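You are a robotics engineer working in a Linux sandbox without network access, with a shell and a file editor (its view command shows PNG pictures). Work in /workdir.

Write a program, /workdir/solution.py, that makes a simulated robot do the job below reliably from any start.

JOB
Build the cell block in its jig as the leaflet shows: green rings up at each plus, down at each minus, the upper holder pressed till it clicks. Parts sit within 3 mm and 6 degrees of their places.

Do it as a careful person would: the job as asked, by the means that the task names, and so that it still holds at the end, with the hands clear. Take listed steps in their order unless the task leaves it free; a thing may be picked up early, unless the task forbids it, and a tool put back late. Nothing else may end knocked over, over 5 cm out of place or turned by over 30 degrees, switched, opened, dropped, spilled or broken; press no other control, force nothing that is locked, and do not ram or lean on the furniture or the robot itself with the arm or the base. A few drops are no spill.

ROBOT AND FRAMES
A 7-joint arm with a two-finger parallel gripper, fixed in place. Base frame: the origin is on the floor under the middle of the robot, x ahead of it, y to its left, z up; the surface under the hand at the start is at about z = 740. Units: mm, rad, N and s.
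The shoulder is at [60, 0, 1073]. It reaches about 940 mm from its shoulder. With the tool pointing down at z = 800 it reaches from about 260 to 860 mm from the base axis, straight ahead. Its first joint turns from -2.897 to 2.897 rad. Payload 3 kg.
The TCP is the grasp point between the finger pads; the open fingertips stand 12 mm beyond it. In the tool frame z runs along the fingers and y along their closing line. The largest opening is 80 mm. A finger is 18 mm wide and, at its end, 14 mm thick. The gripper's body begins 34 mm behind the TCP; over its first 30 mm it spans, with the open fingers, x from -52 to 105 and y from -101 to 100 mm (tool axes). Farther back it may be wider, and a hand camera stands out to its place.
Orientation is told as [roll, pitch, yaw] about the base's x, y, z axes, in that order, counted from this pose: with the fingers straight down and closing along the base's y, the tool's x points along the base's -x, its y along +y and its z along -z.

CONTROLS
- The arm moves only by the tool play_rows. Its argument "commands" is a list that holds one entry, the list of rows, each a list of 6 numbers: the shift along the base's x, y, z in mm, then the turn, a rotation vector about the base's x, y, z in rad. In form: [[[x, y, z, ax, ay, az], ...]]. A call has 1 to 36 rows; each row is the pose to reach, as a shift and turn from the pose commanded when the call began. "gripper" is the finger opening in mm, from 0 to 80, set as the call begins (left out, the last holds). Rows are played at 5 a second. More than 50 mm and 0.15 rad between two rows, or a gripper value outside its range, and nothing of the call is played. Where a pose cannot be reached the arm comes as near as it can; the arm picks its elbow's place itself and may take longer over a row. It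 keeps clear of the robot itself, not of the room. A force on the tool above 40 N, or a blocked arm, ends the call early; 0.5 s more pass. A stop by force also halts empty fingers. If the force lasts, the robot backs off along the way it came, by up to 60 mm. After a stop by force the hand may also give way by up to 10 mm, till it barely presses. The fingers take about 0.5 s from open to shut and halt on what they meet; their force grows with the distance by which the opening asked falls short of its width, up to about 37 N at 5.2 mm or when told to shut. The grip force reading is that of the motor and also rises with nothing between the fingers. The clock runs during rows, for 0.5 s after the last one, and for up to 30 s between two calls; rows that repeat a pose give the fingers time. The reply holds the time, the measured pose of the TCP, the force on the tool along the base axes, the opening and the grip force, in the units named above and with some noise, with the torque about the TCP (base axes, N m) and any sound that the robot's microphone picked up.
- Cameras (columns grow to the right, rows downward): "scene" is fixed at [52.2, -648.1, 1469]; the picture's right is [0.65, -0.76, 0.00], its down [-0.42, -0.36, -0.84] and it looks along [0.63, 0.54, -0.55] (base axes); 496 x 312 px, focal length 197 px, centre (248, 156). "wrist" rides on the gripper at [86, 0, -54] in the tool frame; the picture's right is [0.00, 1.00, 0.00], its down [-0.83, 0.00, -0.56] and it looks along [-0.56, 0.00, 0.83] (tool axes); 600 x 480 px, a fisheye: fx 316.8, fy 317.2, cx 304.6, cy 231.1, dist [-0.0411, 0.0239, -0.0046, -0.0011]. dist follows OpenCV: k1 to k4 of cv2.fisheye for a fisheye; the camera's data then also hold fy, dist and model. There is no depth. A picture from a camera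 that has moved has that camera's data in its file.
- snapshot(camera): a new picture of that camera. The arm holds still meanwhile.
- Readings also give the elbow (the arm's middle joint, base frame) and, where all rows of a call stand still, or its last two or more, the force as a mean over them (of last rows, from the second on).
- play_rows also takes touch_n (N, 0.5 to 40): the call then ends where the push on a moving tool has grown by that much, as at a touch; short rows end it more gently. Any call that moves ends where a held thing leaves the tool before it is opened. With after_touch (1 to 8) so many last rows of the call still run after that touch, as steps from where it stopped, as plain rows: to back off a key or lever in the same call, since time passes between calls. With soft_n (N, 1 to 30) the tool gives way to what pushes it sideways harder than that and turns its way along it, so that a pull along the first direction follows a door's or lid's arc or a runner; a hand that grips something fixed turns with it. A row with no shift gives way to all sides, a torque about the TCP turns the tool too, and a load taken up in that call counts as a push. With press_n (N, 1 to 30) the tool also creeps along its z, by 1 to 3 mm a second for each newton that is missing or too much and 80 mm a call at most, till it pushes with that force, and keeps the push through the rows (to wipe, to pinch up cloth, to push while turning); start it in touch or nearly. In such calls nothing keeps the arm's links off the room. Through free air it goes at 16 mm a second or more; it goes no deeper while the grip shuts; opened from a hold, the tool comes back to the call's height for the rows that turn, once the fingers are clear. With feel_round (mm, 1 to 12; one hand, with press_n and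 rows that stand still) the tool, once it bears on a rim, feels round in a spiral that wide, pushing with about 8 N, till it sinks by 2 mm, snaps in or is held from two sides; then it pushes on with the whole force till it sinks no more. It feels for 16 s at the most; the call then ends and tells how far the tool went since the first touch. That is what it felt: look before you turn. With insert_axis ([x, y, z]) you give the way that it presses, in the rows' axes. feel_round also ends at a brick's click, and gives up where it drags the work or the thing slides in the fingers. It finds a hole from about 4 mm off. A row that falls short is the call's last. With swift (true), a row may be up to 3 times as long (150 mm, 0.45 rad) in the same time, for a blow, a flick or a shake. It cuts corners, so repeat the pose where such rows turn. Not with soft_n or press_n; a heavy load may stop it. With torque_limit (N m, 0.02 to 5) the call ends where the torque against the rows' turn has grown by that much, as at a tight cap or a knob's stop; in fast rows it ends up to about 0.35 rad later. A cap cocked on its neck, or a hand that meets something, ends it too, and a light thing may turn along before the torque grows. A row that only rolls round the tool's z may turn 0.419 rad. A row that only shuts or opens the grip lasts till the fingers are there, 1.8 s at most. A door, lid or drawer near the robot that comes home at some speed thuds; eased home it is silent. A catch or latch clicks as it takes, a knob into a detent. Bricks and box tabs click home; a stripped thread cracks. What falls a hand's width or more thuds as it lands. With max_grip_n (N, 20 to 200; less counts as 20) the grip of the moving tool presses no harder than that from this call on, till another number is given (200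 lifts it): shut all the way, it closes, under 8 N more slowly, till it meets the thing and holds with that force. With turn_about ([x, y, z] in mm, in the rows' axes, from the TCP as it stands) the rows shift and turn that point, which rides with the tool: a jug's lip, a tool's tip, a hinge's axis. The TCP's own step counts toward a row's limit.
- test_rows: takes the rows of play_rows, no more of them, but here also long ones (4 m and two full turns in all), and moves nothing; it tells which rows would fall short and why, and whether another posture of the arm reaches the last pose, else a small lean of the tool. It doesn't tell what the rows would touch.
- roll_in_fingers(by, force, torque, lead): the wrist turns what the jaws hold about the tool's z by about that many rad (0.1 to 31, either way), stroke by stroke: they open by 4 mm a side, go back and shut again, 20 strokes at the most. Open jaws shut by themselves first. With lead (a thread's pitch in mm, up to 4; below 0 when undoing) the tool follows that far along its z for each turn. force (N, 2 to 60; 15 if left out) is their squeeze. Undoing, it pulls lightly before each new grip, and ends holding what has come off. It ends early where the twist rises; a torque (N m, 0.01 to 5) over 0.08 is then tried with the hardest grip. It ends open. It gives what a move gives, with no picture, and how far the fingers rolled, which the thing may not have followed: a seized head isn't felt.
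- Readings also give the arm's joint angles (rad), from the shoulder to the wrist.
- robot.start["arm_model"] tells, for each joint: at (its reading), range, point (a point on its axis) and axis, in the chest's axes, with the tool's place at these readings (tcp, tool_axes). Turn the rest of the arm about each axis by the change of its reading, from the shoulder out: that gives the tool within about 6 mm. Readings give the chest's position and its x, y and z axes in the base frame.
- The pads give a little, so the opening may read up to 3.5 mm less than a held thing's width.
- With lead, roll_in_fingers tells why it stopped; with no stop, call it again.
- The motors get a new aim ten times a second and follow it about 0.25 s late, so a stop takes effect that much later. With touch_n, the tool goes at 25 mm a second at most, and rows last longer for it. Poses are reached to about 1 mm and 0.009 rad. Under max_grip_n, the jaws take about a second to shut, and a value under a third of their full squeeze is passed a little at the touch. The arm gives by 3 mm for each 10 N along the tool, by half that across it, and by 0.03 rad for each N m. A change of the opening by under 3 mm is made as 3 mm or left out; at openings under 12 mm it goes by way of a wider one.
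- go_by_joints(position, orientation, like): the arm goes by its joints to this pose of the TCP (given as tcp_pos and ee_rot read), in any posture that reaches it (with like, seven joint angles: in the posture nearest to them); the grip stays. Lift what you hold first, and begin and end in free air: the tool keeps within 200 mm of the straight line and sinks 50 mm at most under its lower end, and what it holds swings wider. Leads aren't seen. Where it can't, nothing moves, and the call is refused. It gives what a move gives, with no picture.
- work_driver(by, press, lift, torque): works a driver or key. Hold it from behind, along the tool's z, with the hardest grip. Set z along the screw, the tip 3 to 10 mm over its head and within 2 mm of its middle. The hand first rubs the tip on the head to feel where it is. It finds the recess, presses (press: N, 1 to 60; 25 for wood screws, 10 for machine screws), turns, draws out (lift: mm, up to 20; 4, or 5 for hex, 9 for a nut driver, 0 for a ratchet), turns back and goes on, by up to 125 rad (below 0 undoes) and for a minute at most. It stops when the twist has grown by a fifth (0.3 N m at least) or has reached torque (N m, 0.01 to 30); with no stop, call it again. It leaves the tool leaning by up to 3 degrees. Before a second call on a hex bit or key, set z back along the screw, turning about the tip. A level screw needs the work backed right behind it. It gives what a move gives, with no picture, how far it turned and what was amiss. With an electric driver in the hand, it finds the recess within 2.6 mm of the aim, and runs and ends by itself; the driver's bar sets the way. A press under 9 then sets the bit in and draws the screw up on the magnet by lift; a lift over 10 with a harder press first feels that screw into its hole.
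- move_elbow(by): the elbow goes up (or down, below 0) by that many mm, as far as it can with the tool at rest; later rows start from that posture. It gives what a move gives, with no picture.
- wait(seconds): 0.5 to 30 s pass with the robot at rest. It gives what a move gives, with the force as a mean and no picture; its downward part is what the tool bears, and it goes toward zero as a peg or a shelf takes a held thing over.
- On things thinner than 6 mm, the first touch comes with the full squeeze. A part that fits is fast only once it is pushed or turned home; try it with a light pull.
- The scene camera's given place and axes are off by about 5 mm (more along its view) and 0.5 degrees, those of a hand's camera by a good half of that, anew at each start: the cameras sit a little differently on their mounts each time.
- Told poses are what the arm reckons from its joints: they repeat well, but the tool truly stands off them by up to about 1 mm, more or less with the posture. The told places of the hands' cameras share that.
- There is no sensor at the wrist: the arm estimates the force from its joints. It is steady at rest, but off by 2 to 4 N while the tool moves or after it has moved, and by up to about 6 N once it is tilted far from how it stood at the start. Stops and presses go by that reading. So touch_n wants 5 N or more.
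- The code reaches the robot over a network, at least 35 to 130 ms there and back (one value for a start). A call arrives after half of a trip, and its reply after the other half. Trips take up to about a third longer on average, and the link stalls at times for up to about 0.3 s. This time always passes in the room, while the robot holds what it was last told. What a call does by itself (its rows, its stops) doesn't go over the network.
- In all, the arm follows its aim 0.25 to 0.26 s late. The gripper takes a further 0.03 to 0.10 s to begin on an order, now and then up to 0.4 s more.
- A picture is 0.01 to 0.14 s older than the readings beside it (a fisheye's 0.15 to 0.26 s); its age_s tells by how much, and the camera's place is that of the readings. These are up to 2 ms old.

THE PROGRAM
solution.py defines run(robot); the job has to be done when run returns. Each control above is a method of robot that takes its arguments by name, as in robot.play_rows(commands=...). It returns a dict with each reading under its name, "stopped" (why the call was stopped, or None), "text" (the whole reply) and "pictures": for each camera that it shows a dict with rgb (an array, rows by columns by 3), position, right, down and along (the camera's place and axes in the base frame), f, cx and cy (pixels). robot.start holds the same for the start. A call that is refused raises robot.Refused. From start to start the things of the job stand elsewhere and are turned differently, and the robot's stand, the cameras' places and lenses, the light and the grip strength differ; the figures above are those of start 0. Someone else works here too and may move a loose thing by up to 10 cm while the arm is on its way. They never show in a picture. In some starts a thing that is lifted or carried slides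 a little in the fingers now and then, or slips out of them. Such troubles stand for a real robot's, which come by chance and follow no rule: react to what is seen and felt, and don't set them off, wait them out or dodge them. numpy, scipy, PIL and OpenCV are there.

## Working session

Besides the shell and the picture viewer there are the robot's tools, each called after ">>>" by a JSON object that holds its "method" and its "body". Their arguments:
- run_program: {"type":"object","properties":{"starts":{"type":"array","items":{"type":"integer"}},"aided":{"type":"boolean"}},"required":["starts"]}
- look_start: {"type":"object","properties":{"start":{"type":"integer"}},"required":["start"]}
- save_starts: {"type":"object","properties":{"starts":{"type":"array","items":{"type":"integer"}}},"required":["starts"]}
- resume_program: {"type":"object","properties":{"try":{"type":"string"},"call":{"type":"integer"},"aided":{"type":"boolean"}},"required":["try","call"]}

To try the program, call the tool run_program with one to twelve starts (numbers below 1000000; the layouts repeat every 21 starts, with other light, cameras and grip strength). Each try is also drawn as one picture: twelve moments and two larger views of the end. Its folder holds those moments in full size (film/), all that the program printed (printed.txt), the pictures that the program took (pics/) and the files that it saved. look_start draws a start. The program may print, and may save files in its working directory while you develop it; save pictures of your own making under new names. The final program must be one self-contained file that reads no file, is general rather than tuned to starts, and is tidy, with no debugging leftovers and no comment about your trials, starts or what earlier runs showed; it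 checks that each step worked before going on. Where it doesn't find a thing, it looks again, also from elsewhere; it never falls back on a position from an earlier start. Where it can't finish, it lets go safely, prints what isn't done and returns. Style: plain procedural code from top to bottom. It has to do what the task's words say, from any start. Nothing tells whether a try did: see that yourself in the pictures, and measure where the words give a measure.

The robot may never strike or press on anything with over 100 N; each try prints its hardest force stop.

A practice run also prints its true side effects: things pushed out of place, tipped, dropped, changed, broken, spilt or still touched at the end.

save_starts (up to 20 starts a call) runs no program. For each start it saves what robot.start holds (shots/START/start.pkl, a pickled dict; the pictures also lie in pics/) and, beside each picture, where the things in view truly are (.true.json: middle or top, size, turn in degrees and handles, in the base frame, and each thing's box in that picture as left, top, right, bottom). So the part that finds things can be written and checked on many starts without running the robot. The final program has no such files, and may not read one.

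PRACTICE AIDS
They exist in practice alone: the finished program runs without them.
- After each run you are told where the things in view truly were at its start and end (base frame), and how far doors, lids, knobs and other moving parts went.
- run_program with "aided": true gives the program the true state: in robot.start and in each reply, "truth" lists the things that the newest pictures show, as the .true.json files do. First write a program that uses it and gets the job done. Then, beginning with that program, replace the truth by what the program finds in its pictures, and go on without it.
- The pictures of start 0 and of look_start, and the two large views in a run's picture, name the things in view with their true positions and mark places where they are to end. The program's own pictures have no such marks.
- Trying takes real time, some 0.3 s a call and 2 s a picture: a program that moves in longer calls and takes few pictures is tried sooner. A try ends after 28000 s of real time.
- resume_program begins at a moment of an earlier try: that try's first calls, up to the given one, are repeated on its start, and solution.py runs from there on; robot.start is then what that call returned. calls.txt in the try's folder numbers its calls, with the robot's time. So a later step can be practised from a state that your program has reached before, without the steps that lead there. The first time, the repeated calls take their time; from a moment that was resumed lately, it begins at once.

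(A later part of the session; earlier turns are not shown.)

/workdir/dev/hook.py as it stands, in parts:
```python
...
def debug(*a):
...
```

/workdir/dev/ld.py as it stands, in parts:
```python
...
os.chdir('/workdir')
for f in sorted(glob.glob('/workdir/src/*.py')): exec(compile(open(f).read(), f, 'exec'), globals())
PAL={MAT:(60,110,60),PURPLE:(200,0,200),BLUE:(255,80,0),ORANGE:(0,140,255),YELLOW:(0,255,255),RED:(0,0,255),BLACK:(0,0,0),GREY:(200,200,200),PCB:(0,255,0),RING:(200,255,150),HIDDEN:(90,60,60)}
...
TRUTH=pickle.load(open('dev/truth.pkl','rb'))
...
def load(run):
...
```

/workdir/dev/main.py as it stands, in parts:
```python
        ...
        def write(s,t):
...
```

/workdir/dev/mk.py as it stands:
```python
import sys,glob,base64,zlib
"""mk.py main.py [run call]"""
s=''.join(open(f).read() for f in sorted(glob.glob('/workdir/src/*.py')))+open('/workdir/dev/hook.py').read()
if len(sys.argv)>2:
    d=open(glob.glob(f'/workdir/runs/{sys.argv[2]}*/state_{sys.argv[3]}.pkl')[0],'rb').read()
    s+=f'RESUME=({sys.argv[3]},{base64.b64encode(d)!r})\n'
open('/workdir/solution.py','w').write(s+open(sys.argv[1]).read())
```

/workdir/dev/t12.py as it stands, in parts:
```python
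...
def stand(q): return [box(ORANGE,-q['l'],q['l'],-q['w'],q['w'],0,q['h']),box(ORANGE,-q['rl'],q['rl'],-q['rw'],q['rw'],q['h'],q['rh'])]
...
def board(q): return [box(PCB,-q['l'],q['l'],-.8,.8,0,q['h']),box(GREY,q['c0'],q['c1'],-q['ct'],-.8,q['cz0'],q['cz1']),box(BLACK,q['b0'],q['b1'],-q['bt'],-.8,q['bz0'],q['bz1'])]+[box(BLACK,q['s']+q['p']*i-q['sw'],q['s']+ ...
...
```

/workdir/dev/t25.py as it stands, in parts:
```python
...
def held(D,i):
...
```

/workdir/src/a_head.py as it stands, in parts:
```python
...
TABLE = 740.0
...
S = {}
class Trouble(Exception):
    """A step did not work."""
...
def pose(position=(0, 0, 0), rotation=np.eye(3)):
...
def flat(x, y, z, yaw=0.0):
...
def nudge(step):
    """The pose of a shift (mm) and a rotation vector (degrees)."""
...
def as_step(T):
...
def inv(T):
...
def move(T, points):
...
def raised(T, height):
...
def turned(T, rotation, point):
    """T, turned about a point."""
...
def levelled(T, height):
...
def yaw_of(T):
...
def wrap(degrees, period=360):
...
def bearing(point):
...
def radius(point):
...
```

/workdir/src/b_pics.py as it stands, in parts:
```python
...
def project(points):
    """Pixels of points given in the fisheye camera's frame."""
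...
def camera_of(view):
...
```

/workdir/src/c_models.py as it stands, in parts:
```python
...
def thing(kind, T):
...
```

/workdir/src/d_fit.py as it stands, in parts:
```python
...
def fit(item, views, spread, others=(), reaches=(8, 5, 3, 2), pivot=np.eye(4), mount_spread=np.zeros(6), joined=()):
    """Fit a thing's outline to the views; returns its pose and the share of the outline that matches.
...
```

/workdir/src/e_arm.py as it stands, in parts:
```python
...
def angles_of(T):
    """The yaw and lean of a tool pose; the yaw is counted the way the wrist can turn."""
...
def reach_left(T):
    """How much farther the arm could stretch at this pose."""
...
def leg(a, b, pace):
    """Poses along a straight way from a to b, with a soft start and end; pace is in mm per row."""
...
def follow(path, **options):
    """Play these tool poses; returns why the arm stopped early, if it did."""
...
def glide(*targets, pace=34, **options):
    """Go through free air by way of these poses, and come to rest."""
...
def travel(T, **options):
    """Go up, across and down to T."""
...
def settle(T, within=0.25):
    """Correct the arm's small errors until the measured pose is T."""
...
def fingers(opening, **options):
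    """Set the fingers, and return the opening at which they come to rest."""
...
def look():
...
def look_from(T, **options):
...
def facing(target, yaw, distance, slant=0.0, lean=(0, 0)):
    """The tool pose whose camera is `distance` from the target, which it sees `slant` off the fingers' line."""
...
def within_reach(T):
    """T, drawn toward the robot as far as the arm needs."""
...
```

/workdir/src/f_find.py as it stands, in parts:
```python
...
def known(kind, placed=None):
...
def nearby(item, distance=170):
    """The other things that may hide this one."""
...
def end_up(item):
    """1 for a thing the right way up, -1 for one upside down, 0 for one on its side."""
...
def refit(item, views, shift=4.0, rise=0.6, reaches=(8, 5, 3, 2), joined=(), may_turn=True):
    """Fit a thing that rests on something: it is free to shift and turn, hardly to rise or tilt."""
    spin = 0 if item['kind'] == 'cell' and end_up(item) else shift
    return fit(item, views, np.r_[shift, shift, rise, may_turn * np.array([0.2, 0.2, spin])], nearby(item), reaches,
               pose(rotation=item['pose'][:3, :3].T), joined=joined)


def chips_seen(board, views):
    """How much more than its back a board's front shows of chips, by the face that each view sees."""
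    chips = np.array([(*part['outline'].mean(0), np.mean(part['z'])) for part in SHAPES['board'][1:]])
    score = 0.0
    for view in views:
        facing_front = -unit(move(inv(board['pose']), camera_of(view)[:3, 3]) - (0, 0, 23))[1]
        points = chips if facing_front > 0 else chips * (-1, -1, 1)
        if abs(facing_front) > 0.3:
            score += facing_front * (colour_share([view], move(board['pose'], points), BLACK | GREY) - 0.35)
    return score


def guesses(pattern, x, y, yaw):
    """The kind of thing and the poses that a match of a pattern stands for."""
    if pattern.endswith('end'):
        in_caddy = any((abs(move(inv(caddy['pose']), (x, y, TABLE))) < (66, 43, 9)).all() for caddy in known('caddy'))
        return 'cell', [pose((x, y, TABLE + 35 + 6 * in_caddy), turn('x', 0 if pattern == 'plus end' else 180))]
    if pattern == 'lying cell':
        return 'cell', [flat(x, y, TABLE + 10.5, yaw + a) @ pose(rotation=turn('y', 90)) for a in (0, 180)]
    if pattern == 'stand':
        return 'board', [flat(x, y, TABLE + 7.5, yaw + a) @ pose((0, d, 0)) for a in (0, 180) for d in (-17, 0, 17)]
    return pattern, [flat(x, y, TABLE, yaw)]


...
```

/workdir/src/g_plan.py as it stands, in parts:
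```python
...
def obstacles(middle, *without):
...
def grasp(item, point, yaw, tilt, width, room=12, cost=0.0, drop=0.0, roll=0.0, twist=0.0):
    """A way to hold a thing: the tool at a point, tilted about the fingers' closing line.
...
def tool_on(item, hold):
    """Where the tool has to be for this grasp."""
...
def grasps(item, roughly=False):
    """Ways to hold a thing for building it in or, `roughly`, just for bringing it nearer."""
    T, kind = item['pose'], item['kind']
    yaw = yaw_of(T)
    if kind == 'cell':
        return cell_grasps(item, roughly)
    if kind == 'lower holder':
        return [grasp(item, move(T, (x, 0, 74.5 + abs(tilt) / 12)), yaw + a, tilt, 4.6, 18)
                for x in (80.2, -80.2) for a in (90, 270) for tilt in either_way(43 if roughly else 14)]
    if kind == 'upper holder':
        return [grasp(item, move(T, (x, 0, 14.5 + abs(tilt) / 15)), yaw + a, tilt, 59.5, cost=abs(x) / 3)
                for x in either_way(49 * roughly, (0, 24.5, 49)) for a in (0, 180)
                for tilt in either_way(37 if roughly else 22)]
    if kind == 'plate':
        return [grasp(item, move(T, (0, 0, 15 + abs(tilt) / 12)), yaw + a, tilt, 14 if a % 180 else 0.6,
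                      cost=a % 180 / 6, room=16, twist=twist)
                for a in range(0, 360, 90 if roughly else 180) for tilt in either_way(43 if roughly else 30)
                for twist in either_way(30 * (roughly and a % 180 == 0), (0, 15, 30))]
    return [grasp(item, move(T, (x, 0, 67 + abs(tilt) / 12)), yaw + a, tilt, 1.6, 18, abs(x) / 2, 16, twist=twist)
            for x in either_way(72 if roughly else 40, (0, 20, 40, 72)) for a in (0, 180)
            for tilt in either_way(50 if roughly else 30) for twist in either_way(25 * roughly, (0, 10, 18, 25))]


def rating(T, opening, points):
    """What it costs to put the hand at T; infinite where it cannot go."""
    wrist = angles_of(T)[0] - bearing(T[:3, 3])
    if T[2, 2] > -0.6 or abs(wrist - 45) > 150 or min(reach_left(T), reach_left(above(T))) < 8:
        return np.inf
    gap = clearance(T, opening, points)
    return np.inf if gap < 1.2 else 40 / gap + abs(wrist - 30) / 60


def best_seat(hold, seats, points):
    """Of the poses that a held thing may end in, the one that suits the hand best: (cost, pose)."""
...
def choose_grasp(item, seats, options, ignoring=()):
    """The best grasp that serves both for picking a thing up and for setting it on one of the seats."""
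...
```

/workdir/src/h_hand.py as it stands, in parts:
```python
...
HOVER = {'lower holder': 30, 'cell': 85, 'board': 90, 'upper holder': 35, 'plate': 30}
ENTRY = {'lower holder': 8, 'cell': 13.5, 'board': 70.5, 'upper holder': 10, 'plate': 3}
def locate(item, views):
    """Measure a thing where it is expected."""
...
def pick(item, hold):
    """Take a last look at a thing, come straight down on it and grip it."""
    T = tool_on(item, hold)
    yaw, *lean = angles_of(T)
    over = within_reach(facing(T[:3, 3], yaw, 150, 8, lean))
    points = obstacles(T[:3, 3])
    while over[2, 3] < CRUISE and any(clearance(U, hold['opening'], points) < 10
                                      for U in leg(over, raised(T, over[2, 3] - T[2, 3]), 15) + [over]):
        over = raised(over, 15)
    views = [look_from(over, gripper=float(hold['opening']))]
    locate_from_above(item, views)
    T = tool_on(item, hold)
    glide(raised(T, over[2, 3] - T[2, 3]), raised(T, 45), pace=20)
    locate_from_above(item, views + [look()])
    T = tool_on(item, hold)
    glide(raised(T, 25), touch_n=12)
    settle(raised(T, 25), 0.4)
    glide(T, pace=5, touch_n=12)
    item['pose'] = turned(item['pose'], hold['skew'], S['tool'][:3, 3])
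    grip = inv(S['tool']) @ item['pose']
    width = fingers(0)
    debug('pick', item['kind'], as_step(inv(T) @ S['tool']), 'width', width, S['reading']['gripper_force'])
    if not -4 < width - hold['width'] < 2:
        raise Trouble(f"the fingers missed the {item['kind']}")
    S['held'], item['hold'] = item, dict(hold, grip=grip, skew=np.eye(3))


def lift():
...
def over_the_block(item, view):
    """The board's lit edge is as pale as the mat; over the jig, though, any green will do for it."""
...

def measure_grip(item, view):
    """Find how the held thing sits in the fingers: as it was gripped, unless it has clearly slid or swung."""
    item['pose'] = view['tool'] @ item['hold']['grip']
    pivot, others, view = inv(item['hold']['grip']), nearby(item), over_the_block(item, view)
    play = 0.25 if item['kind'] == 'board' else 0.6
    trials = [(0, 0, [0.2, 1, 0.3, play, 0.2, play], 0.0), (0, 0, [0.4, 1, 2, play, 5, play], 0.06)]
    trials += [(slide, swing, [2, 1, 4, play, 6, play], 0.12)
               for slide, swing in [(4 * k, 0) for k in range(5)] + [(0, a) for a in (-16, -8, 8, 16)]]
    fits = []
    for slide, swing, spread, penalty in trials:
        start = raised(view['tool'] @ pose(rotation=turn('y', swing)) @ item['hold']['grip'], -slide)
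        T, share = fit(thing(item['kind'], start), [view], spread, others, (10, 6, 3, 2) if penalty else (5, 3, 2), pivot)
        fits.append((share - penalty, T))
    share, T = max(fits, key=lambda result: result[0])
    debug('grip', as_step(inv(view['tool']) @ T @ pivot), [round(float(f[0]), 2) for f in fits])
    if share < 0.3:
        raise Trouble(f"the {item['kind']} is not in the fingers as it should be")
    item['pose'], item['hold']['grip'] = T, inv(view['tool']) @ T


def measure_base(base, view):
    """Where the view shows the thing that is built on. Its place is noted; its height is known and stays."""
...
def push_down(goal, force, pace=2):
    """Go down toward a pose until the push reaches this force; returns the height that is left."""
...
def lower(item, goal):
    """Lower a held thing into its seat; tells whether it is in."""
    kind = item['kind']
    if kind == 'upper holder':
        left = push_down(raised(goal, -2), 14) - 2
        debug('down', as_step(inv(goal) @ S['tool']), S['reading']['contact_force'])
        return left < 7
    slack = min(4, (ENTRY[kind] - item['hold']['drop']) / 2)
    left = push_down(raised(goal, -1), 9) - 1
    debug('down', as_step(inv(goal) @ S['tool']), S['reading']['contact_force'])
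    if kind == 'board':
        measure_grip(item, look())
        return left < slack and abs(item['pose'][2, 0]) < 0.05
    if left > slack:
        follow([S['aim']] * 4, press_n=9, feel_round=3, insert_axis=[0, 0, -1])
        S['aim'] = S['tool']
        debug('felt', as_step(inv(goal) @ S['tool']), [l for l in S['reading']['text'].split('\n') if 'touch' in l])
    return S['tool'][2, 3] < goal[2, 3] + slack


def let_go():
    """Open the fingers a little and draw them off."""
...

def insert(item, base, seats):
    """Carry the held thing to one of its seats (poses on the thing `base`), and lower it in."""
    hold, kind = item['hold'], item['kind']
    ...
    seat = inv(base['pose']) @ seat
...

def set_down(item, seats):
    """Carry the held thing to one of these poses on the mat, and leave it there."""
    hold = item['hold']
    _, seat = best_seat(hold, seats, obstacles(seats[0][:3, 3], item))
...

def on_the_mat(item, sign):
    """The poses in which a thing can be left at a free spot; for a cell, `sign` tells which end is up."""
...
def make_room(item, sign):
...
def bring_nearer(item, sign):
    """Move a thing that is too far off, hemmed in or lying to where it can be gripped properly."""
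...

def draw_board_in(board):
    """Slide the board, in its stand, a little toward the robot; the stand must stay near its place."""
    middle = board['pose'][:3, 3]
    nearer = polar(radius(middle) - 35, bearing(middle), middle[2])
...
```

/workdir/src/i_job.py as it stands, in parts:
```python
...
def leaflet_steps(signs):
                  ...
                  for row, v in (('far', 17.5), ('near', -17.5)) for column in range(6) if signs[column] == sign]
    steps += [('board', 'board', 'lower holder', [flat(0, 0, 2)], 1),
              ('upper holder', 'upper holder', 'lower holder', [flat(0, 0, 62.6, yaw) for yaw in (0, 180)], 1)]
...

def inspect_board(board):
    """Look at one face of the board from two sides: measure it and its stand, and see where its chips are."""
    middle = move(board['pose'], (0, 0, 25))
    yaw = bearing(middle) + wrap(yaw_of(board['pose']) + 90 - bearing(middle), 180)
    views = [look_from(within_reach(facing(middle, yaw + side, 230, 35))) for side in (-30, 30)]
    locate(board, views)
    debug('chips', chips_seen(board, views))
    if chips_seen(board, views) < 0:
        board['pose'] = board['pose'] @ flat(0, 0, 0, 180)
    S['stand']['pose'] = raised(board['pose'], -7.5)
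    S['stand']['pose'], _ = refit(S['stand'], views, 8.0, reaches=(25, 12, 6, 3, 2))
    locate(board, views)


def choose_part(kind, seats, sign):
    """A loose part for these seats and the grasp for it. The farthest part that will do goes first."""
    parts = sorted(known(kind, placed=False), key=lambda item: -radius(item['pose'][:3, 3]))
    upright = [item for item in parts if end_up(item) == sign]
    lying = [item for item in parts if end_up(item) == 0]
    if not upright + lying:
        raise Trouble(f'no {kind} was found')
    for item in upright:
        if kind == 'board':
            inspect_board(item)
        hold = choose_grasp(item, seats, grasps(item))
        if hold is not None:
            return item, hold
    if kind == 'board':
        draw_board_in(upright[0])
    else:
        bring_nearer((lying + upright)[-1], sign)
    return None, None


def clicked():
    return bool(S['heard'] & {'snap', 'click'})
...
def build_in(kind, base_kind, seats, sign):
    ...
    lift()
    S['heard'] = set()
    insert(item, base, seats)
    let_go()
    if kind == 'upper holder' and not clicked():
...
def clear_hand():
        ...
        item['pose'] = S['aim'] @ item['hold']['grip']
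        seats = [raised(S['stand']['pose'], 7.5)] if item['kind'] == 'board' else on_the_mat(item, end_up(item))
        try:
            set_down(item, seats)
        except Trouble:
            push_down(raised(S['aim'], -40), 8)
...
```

View /workdir/dev/a.png

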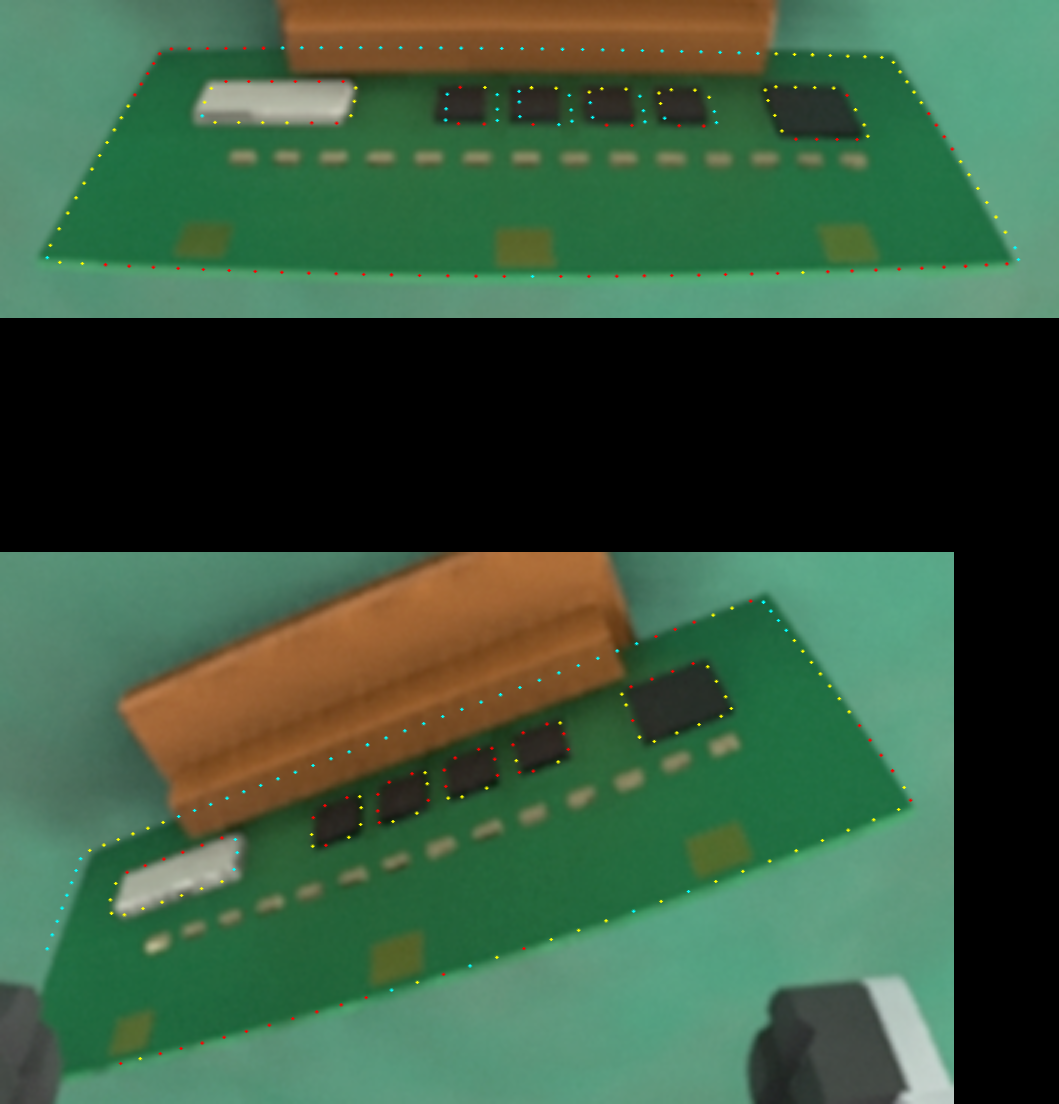

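```bash
cd /workdir && python - <<'E'
def sub(p, a, b, count=1):
    s=open(p).read(); assert a in s, (p,a); open(p,'w').write(s.replace(a,b,count))
def cut(p, a, b, new=''):
    s=open(p).read(); i=s.index(a); j=s.index(b,i) if b else len(s); open(p,'w').write(s[:i]+new+s[j:])
f='src/f_find.py'
cut(f,'def chips_seen','def guesses')
sub(f,"""    \"\"\"Fit a thing that rests on something: it is free to shift and turn, hardly to rise or tilt.\"\"\"
    spin = 0 if item['kind'] == 'cell' and end_up(item) else shift
    return fit(item, views, np.r_[shift, shift, rise, may_turn * np.array([0.2, 0.2, spin])], nearby(item), reaches,
""","""    \"\"\"Fit a thing that rests on something: it is free to shift and turn, hardly to rise, and not to tilt.\"\"\"
    spin = 0 if not may_turn or (item['kind'] == 'cell' and end_up(item)) else shift
    return fit(item, views, [shift, shift, rise, 0, 0, spin], nearby(item), reaches,
""")
sub(f,"[flat(x, y, TABLE + 7.5, yaw + a) @ pose((0, d, 0)) for a in (0, 180) for d in (-17, 0, 17)]",
      "[flat(x, y, TABLE + 7.5, yaw) @ pose((u, v, 0)) for u in (0, -20, 20) for v in (-17, 0, 17)]")
g='src/g_plan.py'
cut(g,"    return [grasp(item, move(T, (x, 0, 67","\n\ndef rating","""    if not roughly:
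        return [grasp(item, move(T, (0, 0, 67)), yaw + a, 0, 1.6, 18, drop=16) for a in (0, 180)]
    return [grasp(item, move(T, (x, 0, 66 + abs(tilt) / 12)), yaw + a, tilt, 1.6, 18, abs(x) / 6 + 2 * abs(twist),
                  twist=twist)
            for x in either_way(70, (0, 25, 50, 70)) for a in (0, 180) for tilt in either_way(50)
            for twist in either_way(25, (0, 7, 14, 20, 25))]
""")
h='src/h_hand.py'
sub(h,"""    grip = inv(S['tool']) @ item['pose']
    width = fingers(0)
    debug('pick', item['kind'], as_step(inv(T) @ S['tool']), 'width', width, S['reading']['gripper_force'])
    if not""","""    close_on(item, hold)


def close_on(item, hold):
    \"\"\"Shut the fingers. They centre and square the thing, so only errors along their faces remain.\"\"\"
    error = as_step(inv(S['aim']) @ S['tool'])
    grip = inv(nudge(error * (1, 0, 1, 0, 1, 0))) @ hold['grip']
    width = fingers(0)
    debug('pick', item['kind'], error, 'width', width, S['reading']['gripper_force'])
    if not""")
sub(h,"    item['pose'] = turned(item['pose'], hold['skew'], S['tool'][:3, 3])\n","")
sub(h,"    S['held'], item['hold'] = item, dict(hold, grip=grip, skew=np.eye(3))\n","    S['held'], item['hold'], item['pose'] = item, dict(hold, grip=grip, skew=np.eye(3)), S['tool'] @ grip\n")
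cut(h,'def measure_grip','    fits = []','''def board_end(board, view):
    """How far beyond its expected place the held board ends toward the camera, along its lower edge."""
    x = np.arange(45, 110, 0.25)
    tool = view['tool']
    line = move(tool @ board['hold']['grip'], (0, 0, 0)) + x[:, None] * tool[:3, :3] @ board_way(board)
    pixels = project(move(inv(camera_of(view)), line)).astype(np.float32)
    r, g, b = cv2.remap(view['rgb'], pixels[None], None, cv2.INTER_LINEAR)[0].T
    greenness = np.clip((g - np.maximum(r, b)) / (g + 20), 0.2, 0.36)
    return x[gaussian_filter1d(greenness, 4, order=1).argmin()] - 76.9


def measure_grip(item, view):
    """Find how the held thing sits in the fingers: as it was gripped, unless it has clearly slid or swung."""
    item['pose'] = view['tool'] @ item['hold']['grip']
    pivot, others, view = inv(item['hold']['grip']), nearby(item), over_the_block(item, view)
    trials = [(0, 0, [0.2, 1, 0.3, 0.6, 0.2, 0.6], 0.0), (0, 0, [0.4, 1, 2, 0.6, 5, 0.6], 0.06)]
    trials += [(slide, swing, [2, 1, 4, 0.6, 6, 0.6], 0.12)
               for slide, swing in [(4 * k, 0) for k in range(5)] + [(0, a) for a in (-16, -8, 8, 16)]]
''')
E
cat > dev/t32.py <<'E'
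exec(open('/workdir/dev/t25.py').read().split("if __name__")[0])
import matplotlib; matplotlib.use('Agg')
E
python dev/t32.py 2>&1 | tail -1
```

```text
ModuleNotFoundError: No module named 'matplotlib'
```

```bash
cd /workdir && python - <<'E'
def cut(p, a, b, new=''):
    s=open(p).read(); i=s.index(a); j=s.index(b,i) if b else len(s); open(p,'w').write(s[:i]+new+s[j:])
h='src/h_hand.py'
cut(h,'def board_end','def measure_grip','''def board_overhang(board, view):
    """How much nearer to the camera than expected the held board's lower edge ends."""
    grip, x = board['hold']['grip'], np.arange(40, 110, 0.25)
    edge = move(view['tool'] @ grip, np.outer(x, (np.sign(grip[0, 0]), 0, 0)))
    pixels = project(move(inv(camera_of(view)), edge)).astype(np.float32)
    r, g, b = cv2.remap(view['rgb'], pixels[None], None, cv2.INTER_LINEAR)[0].T
    greenness = np.clip((g - np.maximum(r, b)) / (g + 20), 0.2, 0.36)
    S['dbg'] = (g - np.maximum(r, b)) / (g + 20)
    return x[gaussian_filter1d(greenness, 3, order=1).argmin()] - 76.9


''')
E
cat > dev/t32.py <<'E'
exec(open('/workdir/dev/t25.py').read().split("if __name__")[0])
for run,idx in (('018_start15',(70,71)),('018_start0',(90,)),('018_start17',(90,)),('011_start16',(60,64))):
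    D=load(run)
    for i in idx:
        v,it=held(D,i)
        if it['kind']!='board': continue
        pivot=inv(it['hold']['grip'])
        T,sh=fit(it,[over_the_block(it,v)],[0,1,0,.25,0,.25],nearby(it),(5,3,2),pivot)
        print(as_step(inv(v['tool'])@T@pivot),sh)
        it['hold']['grip']=inv(v['tool'])@T
        print(run,i,board_overhang(it,v)); print(S['dbg'][::6])
E
python dev/t32.py
```

```text
[ 0.    0.18 -0.   -0.71 -0.   -0.58] 0.75
018_start15 70 -11.650000000000006
[ 0.38  0.39  0.39  0.39  0.38  0.38  0.39  0.38  0.38  0.38  0.39  0.38  0.38  0.38  0.37  0.38  0.38  0.3   0.28  0.27  0.28  0.26  0.27  0.26  0.26  0.21 -0.06 -0.04
 -0.03 -0.08 -0.46 -0.57 -0.58 -0.59 -0.37 -0.01 -0.01 -0.01 -0.01 -0.01 -0.01  0.04  0.18  0.18  0.    0.    0.  ]
[-0.    0.23  0.    0.18 -0.   -0.2 ] 0.5625
018_start15 71 -8.900000000000006
[ 0.38  0.36  0.37  0.37  0.38  0.37  0.37  0.37  0.36  0.37  0.38  0.37  0.37  0.37  0.36  0.36  0.34  0.34  0.32  0.13 -0.05 -0.04 -0.03 -0.03 -0.04 -0.04 -0.07 -0.11
 -0.12 -0.47 -0.52 -0.61 -0.59 -0.6  -0.59 -0.5  -0.1  -0.01 -0.01 -0.   -0.02 -0.01 -0.01  0.    0.    0.    0.  ]
[-0.   -0.37  0.    0.75 -0.    0.45] 0.32727272727272727
018_start0 90 -9.400000000000006
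[0.17 0.15 0.16 0.17 0.14 0.13 0.14 0.11 0.09 0.14 0.13 0.13 0.1  0.07 0.07 0.07 0.09 0.21 0.23 0.18 0.16 0.1  0.11 0.09 0.1  0.05 0.04 0.04 0.05 0.15 0.23 0.23 0.23
 0.23 0.21 0.21 0.2  0.2  0.22 0.22 0.22 0.21 0.2  0.21 0.22 0.19 0.19]
[ 0.   -0.05 -0.   -0.72  0.   -0.53] 0.4782608695652174
018_start17 90 0.09999999999999432
[-0.    0.03  0.04  0.15  0.25  0.23  0.2   0.06  0.05  0.06  0.11  0.24  0.22  0.21  0.26  0.29  0.28  0.27  0.29  0.3   0.28  0.27  0.23  0.23  0.28  0.19  0.13  0.11
 -0.11 -0.45 -0.53 -0.5  -0.09  0.    0.   -0.01 -0.   -0.    0.01  0.1   0.2   0.2   0.21  0.2   0.21  0.2   0.19]
```

```bash
cd /workdir && cat > dev/ed.py <<'E'
def sub(p, a, b, count=1):
    p='/workdir/src/'+p; s=open(p).read(); assert a in s, (p,a); open(p,'w').write(s.replace(a,b,count))
def cut(p, a, b, new=''):
    p='/workdir/src/'+p; s=open(p).read(); i=s.index(a); j=s.index(b,i) if b else len(s); open(p,'w').write(s[:i]+new+s[j:])
A,B,C,Dd,Ee,F,G,H,I='a_head.py b_pics.py c_models.py d_fit.py e_arm.py f_find.py g_plan.py h_hand.py i_job.py'.split()
E
python - <<'E'
exec(open('/workdir/dev/ed.py').read())
cut(H,'def board_overhang','def measure_grip','''def board_overhang(board, view, height):
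    """How much farther toward the camera than expected the held board's green runs, at this height on it."""
    grip, x = board['hold']['grip'], np.arange(40, 105, 0.25)
    lines = [[(np.sign(grip[0, 0]) * u, v, height) for u in x] for v in (-1.2, -0.6, 0, 0.6, 1.2)]
    pixels = project(move(inv(camera_of(view)) @ view['tool'] @ grip, lines)).astype(np.float32)
    r, g, b = cv2.split(cv2.remap(view['rgb'], pixels, None, cv2.INTER_LINEAR))
    green = ((g - np.maximum(r, b)) / (g + 20)).max(0) > 0.12
    return x[np.cumsum(green - 0.7).argmax()] - 76.9


def measure_board(board, view):
    """Edge-on, the held board shows just how it stands sideways and where it ends; tells whether it hangs true."""
    grip = board['hold']['grip']
    board['pose'] = view['tool'] @ grip
    T, share = fit(board, [over_the_block(board, view)], [0, 1, 0, 0.25, 0, 0.25], nearby(board), (5, 3, 2), inv(grip))
    board['hold']['grip'] = inv(view['tool']) @ T
    overhang = board_overhang(board, view, 0)
    debug('board', as_step(board['hold']['grip'] @ inv(grip)), round(share, 2), 'overhang', overhang)
    board['hold']['grip'] = pose((np.clip(overhang, -8, 8), 0, 0)) @ board['hold']['grip']
    return abs(overhang) < 2.5


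''')
sub(H,"""        measure_grip(item, look())
        return left < slack and abs(item['pose'][2, 0]) < 0.05
""","""        overhang = board_overhang(item, look(), 54)
        debug('overhang', overhang)
        return left < slack and abs(overhang) < 4
""")
cut(H,'def insert','def on_the_mat','''def hover_over(item, base, seats):
    """Carry the held thing over the one of its seats (poses on the thing `base`) that suits the hand best."""
    _, seat = best_seat(item['hold'], [base['pose'] @ seat for seat in seats], obstacles(base['pose'][:3, 3], item))
    travel(raised(seat, HOVER[item['kind']]) @ inv(item['hold']['grip']))
    return inv(base['pose']) @ seat


def insert(item, base, seats):
    """Line the held thing up with its seat by sight, and lower it in."""
    kind, seat = item['kind'], hover_over(item, base, seats)
    for _ in range(6):
        view = look()
        if kind != 'board':
            measure_grip(item, view)
        elif not measure_board(item, view):
            regrip_board(item)
            seat = hover_over(item, base, seats)
            continue
        T = measure_base(base, view) @ seat @ inv(item['hold']['grip'])
        glide(raised(T, HOVER[kind]), pace=12)
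        if not follow(leg(S['aim'], raised(T, ENTRY[kind] + 3), 5), touch_n=12):
            settle(raised(T, ENTRY[kind] + 3))
            debug('settled', as_step(inv(raised(T, ENTRY[kind] + 3)) @ S['tool']), S['reading']['contact_force'])
            if lower(item, raised(T, item['hold']['drop'])):
                item['pose'] = base['pose'] @ seat
                return
        glide(raised(S['aim'], T[2, 3] + HOVER[kind] - S['aim'][2, 3]), pace=8)
    raise Trouble(f'the {kind} would not go in')


def land(item, seats, force=8):
    """Carry the held thing to one of these poses on the mat, and lower it till it bears."""
    hold = item['hold']
    _, seat = best_seat(dict(hold, drop=0), seats, obstacles(seats[0][:3, 3], item))
    travel(raised(seat, 40) @ inv(hold['grip']))
    if item['kind'] != 'board':
        measure_grip(item, look())
    T = seat @ inv(hold['grip'])
    glide(raised(T, 40), pace=12, touch_n=12)
    if not follow(leg(S['aim'], raised(T, 15), 5), touch_n=12):
        settle(raised(T, 15), 0.4)
    push_down(raised(T, -force / 4), force, 1.5)
    debug('landed', as_step(inv(T) @ S['tool']), S['reading']['contact_force'])
    item['pose'] = seat


def regrip_board(board):
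    """Stand the held board on the mat, which squares it, and take it anew: from straight above, by its middle."""
    land(board, on_the_mat(board, 1), 12)
    hold = max(grasps(board), key=lambda hold: tool_on(board, hold)[:3, 1] @ S['aim'][:3, 1])
    fingers(12)
    S['held'] = None
    glide(tool_on(board, hold), pace=8)
    settle(tool_on(board, hold), 0.4)
    close_on(board, hold)
    lift()


''')
sub(H,"""    lift()
    set_down(item, seats)
""","""    lift()
    land(item, seats)
    let_go()
""")
cut(H,'\n\ndef draw_board_in',None,'')
cut(I,'def inspect_board','def clicked','''def inspect_board(board):
    """Look at one face of the board from two sides, and measure its upper edge and its stand."""
    middle = move(board['pose'], (0, 0, 25))
    yaw = bearing(middle) + wrap(yaw_of(board['pose']) + 90 - bearing(middle), 180)
    views = [look_from(within_reach(facing(middle, yaw + side, 230, 35))) for side in (-30, 30)]
    locate(board, views)
    S['stand']['pose'], _ = max((refit(thing('stand', board['pose'] @ pose((u, 0, -7.5))), views, reaches=(12, 6, 3, 2))
                                 for u in (0, -15, 15, -30, 30)), key=lambda result: result[1])
    T, _ = fit(board, views, [2, 2, 0.3, 1.5, 0, 1], nearby(board), (5, 3, 2))
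    debug('inspect', as_step(inv(board['pose']) @ T), as_step(inv(T) @ S['stand']['pose']))
    board['pose'] = levelled(T @ pose((0, 0, 60)), TABLE + 7.5)


def choose_part(kind, seats, sign):
    """A loose part for these seats and the grasp for it. The farthest part that will do goes first."""
    parts = sorted(known(kind, placed=False), key=lambda item: -radius(item['pose'][:3, 3]))
    upright = [item for item in parts if end_up(item) == sign]
    lying = [item for item in parts if end_up(item) == 0]
    if not upright + lying:
        raise Trouble(f'no {kind} was found')
    for item in upright:
        if kind == 'board':
            inspect_board(item)
        hold = choose_grasp(item, seats, grasps(item))
        if hold is not None:
            return item, hold
    if kind == 'board':
        make_room(item, sign)
        return item, choose_grasp(item, on_the_mat(item, sign), grasps(item, roughly=True))
    bring_nearer((lying + upright)[-1], sign)
    return None, None


''')
sub(I,"[flat(0, 0, 2)], 1)","[flat(0, 0, 2, yaw) for yaw in (0, 180)], 1)")
sub(I,"""    lift()
    S['heard'] = set()
""","""    lift()
    if kind == 'board' and not hold['drop']:
        regrip_board(item)
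    S['heard'] = set()
""")
sub(I,"""        seats = [raised(S['stand']['pose'], 7.5)] if item['kind'] == 'board' else on_the_mat(item, end_up(item))
        try:
            set_down(item, seats)
""","""        try:
            land(item, on_the_mat(item, end_up(item)))
""")
E
cat dev/t23.py; cat > dev/t32.py <<'E'
exec(open('/workdir/dev/t25.py').read().split("if __name__")[0])
D=load('018_start15')
v,it=held(D,70); measure_board(it,v)
g=it['hold']['grip']; v,it=held(D,71); it['hold']['grip']=g; print(board_overhang(it,v,54))
E
python dev/t32.py
```

```text
exec(open('/workdir/dev/ld.py').read())
ST=pickle.load(open('dev/things.pkl','rb'))
def show(tag,it,h):
    if h is None: print(' ',tag,it['kind'][:3],round(radius(it['pose'][:3,3])),'NONE',end=';'); return
    T=tool_on(it,h); a=angles_of(T); print(' ',tag,it['kind'][:3],round(radius(it['pose'][:3,3])),f"y{a[0]-bearing(T[:3,3]):.0f} t{np.hypot(*a[1:]):.0f} c{h['cost']:.0f} s{np.linalg.norm(as_step(pose(rotation=h["skew"]))):.0f}",end=';')
def debug(*a): pass
def take_stock(): pass
def inspect_board(b): pass
def pick(it,h): show('R',it,h); it['hold']=dict(h,skew=np.eye(3)); S['held']=it
def lift(): pass
def glide(*a,**k): pass
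def fingers(*a): pass
def set_down(it,seats): it['pose']=best_seat(it['hold'],seats,obstacles(seats[0][:3,3],it))[1]; print('->',it['pose'][:2,3],end='')
ST[1]=load("011_start1")["things"]
for s in (1,13,2):
    S.pop('stand moved',0); D=load(f'009_start{s}' if s!=1 else '011_start1'); S['survey']=views_of(D)[-8:]
    S['things']=ST[s]; S['jig']=jig=known('jig')[0]; S['stand']=known('stand')[0]; t=time.time(); print('\nSTART',s)
    for name,kind,bk,seats,sign in leaflet_steps([1,-1]*3)[6*(s==1):]:
        base=known(bk,True)[0]
        try: it,h=choose_part(kind,[base['pose']@q for q in seats],sign)
        except Trouble as e: print('TROUBLE',e); continue
        if h is None: it,h=choose_part(kind,[base['pose']@q for q in seats],sign)
        show('',it,h); it['pose']=base['pose']@seats[0]; it['placed']=1
    print(round(time.time()-t,1))
board [ 0.    0.18 -0.   -0.71 -0.   -0.58] 0.75 overhang 0.8499999999999943
0.09999999999999432
```

```bash
cd /workdir && cat > dev/t33.py <<'E'
exec(open('/workdir/dev/ld.py').read())
for s in sorted(TRUTH):
    S['things']=[]
    for t in TRUTH[s]:
        x,y,z=t['centre']
        if 'board' in t['name']: b=thing('board',flat(x,y,747.5,t['yaw'])); S['things']+=[b,thing('stand',flat(x,y,740,t['yaw']))]
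        if 'cell' in t['name']: S['things'].append(thing('cell',flat(x,y,z)))
    seats=[flat(600,-100,740,a) for a in range(0,360,15)]
    S['things']=[t for t in S['things'] if t['pose'][1,3]>250]
    t0=time.time()
    h=choose_grasp(b,seats,grasps(b)); tag='direct'
    if h is None: h=choose_grasp(b,seats,grasps(b,True)); tag='rough'
    if h is None: print(s,'NONE'); continue
    T=tool_on(b,h); a=angles_of(T)
    print(s,tag,round(radius(b['pose'][:3,3])),'wrist',round(a[0]-bearing(T[:3,3])),'lean',round(np.hypot(*a[1:])),'x',inv(h['grip'])[0,3].round(),'twist',as_step(pose(rotation=h['skew']))[5].round(),'reach',reach_left(T).round(),round(time.time()-t0,1))
E
python dev/t33.py
```

```text
0 rough 885 wrist -55 lean 37 x -70.0 twist 7.0 reach 9.0 0.2
1 direct 759 wrist -34 lean 0 x 0.0 twist 0.0 reach 46.0 0.0
2 rough 904 wrist -44 lean 50 x -70.0 twist 25.0 reach 11.0 0.3
3 direct 772 wrist -41 lean 0 x -0.0 twist 0.0 reach 34.0 0.0
4 rough 852 wrist 114 lean 30 x -70.0 twist 7.0 reach 9.0 0.2
5 rough 827 wrist -19 lean 14 x 0.0 twist 0.0 reach 20.0 0.1
6 direct 783 wrist 118 lean 0 x -0.0 twist 0.0 reach 22.0 0.0
7 direct 747 wrist 89 lean 0 x -0.0 twist 0.0 reach 58.0 0.0
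8 rough 821 wrist 115 lean 22 x 0.0 twist 0.0 reach 11.0 0.1
9 rough 858 wrist -18 lean 0 x -70.0 twist 0.0 reach 14.0 0.1
10 rough 837 wrist -41 lean 22 x 0.0 twist 0.0 reach 18.0 0.1
11 rough 899 wrist -42 lean 22 x -70.0 twist 0.0 reach 9.0 0.1
12 rough 811 wrist 107 lean 7 x -25.0 twist 0.0 reach 8.0 0.1
13 direct 771 wrist 118 lean 0 x 0.0 twist 0.0 reach 34.0 0.0
14 rough 864 wrist -37 lean 7 x -70.0 twist 0.0 reach 16.0 0.1Traceback (most recent call last):
  File "/workdir/dev/t33.py", line 11, in <module>
    h=choose_grasp(b,seats,grasps(b)); tag='direct'
  File "/workdir/src/g_plan.py", line 123, in choose_grasp
    here, there = obstacles(item['pose'][:3, 3], item, *ignoring), obstacles(seats[0][:3, 3], item)
                  ~~~~~~~~~^^^^^^^^^^^^^^^^^^^^^^^^^^^^^^^^^^^^^^
  File "/workdir/src/g_plan.py", line 21, in obstacles
    points = np.vstack([move(item['pose'], cloud(item['kind'])) for item in S['things']
                        if not any(item is other for other in without)])
    return _nx.concatenate(arrs, 0, dtype=dtype, casting=casting)
           ~~~~~~~~~~~~~~~^^^^^^^^^^^^^^^^^^^^^^^^^^^^^^^^^^^^^^^
ValueError: need at least one array to concatenate
```

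```bash
cd /workdir && sed -i "/S\['dbg'\]/d" src/h_hand.py && python dev/mk.py dev/main.py && python -c "
import ast;ast.parse(open('solution.py').read())" && python -m pyflakes solution.py 2>&1 | head; grep -n "set_down\|draw_board\|chips_seen" src/*.py
```

```text
python3.13: No module named pyflakes
```

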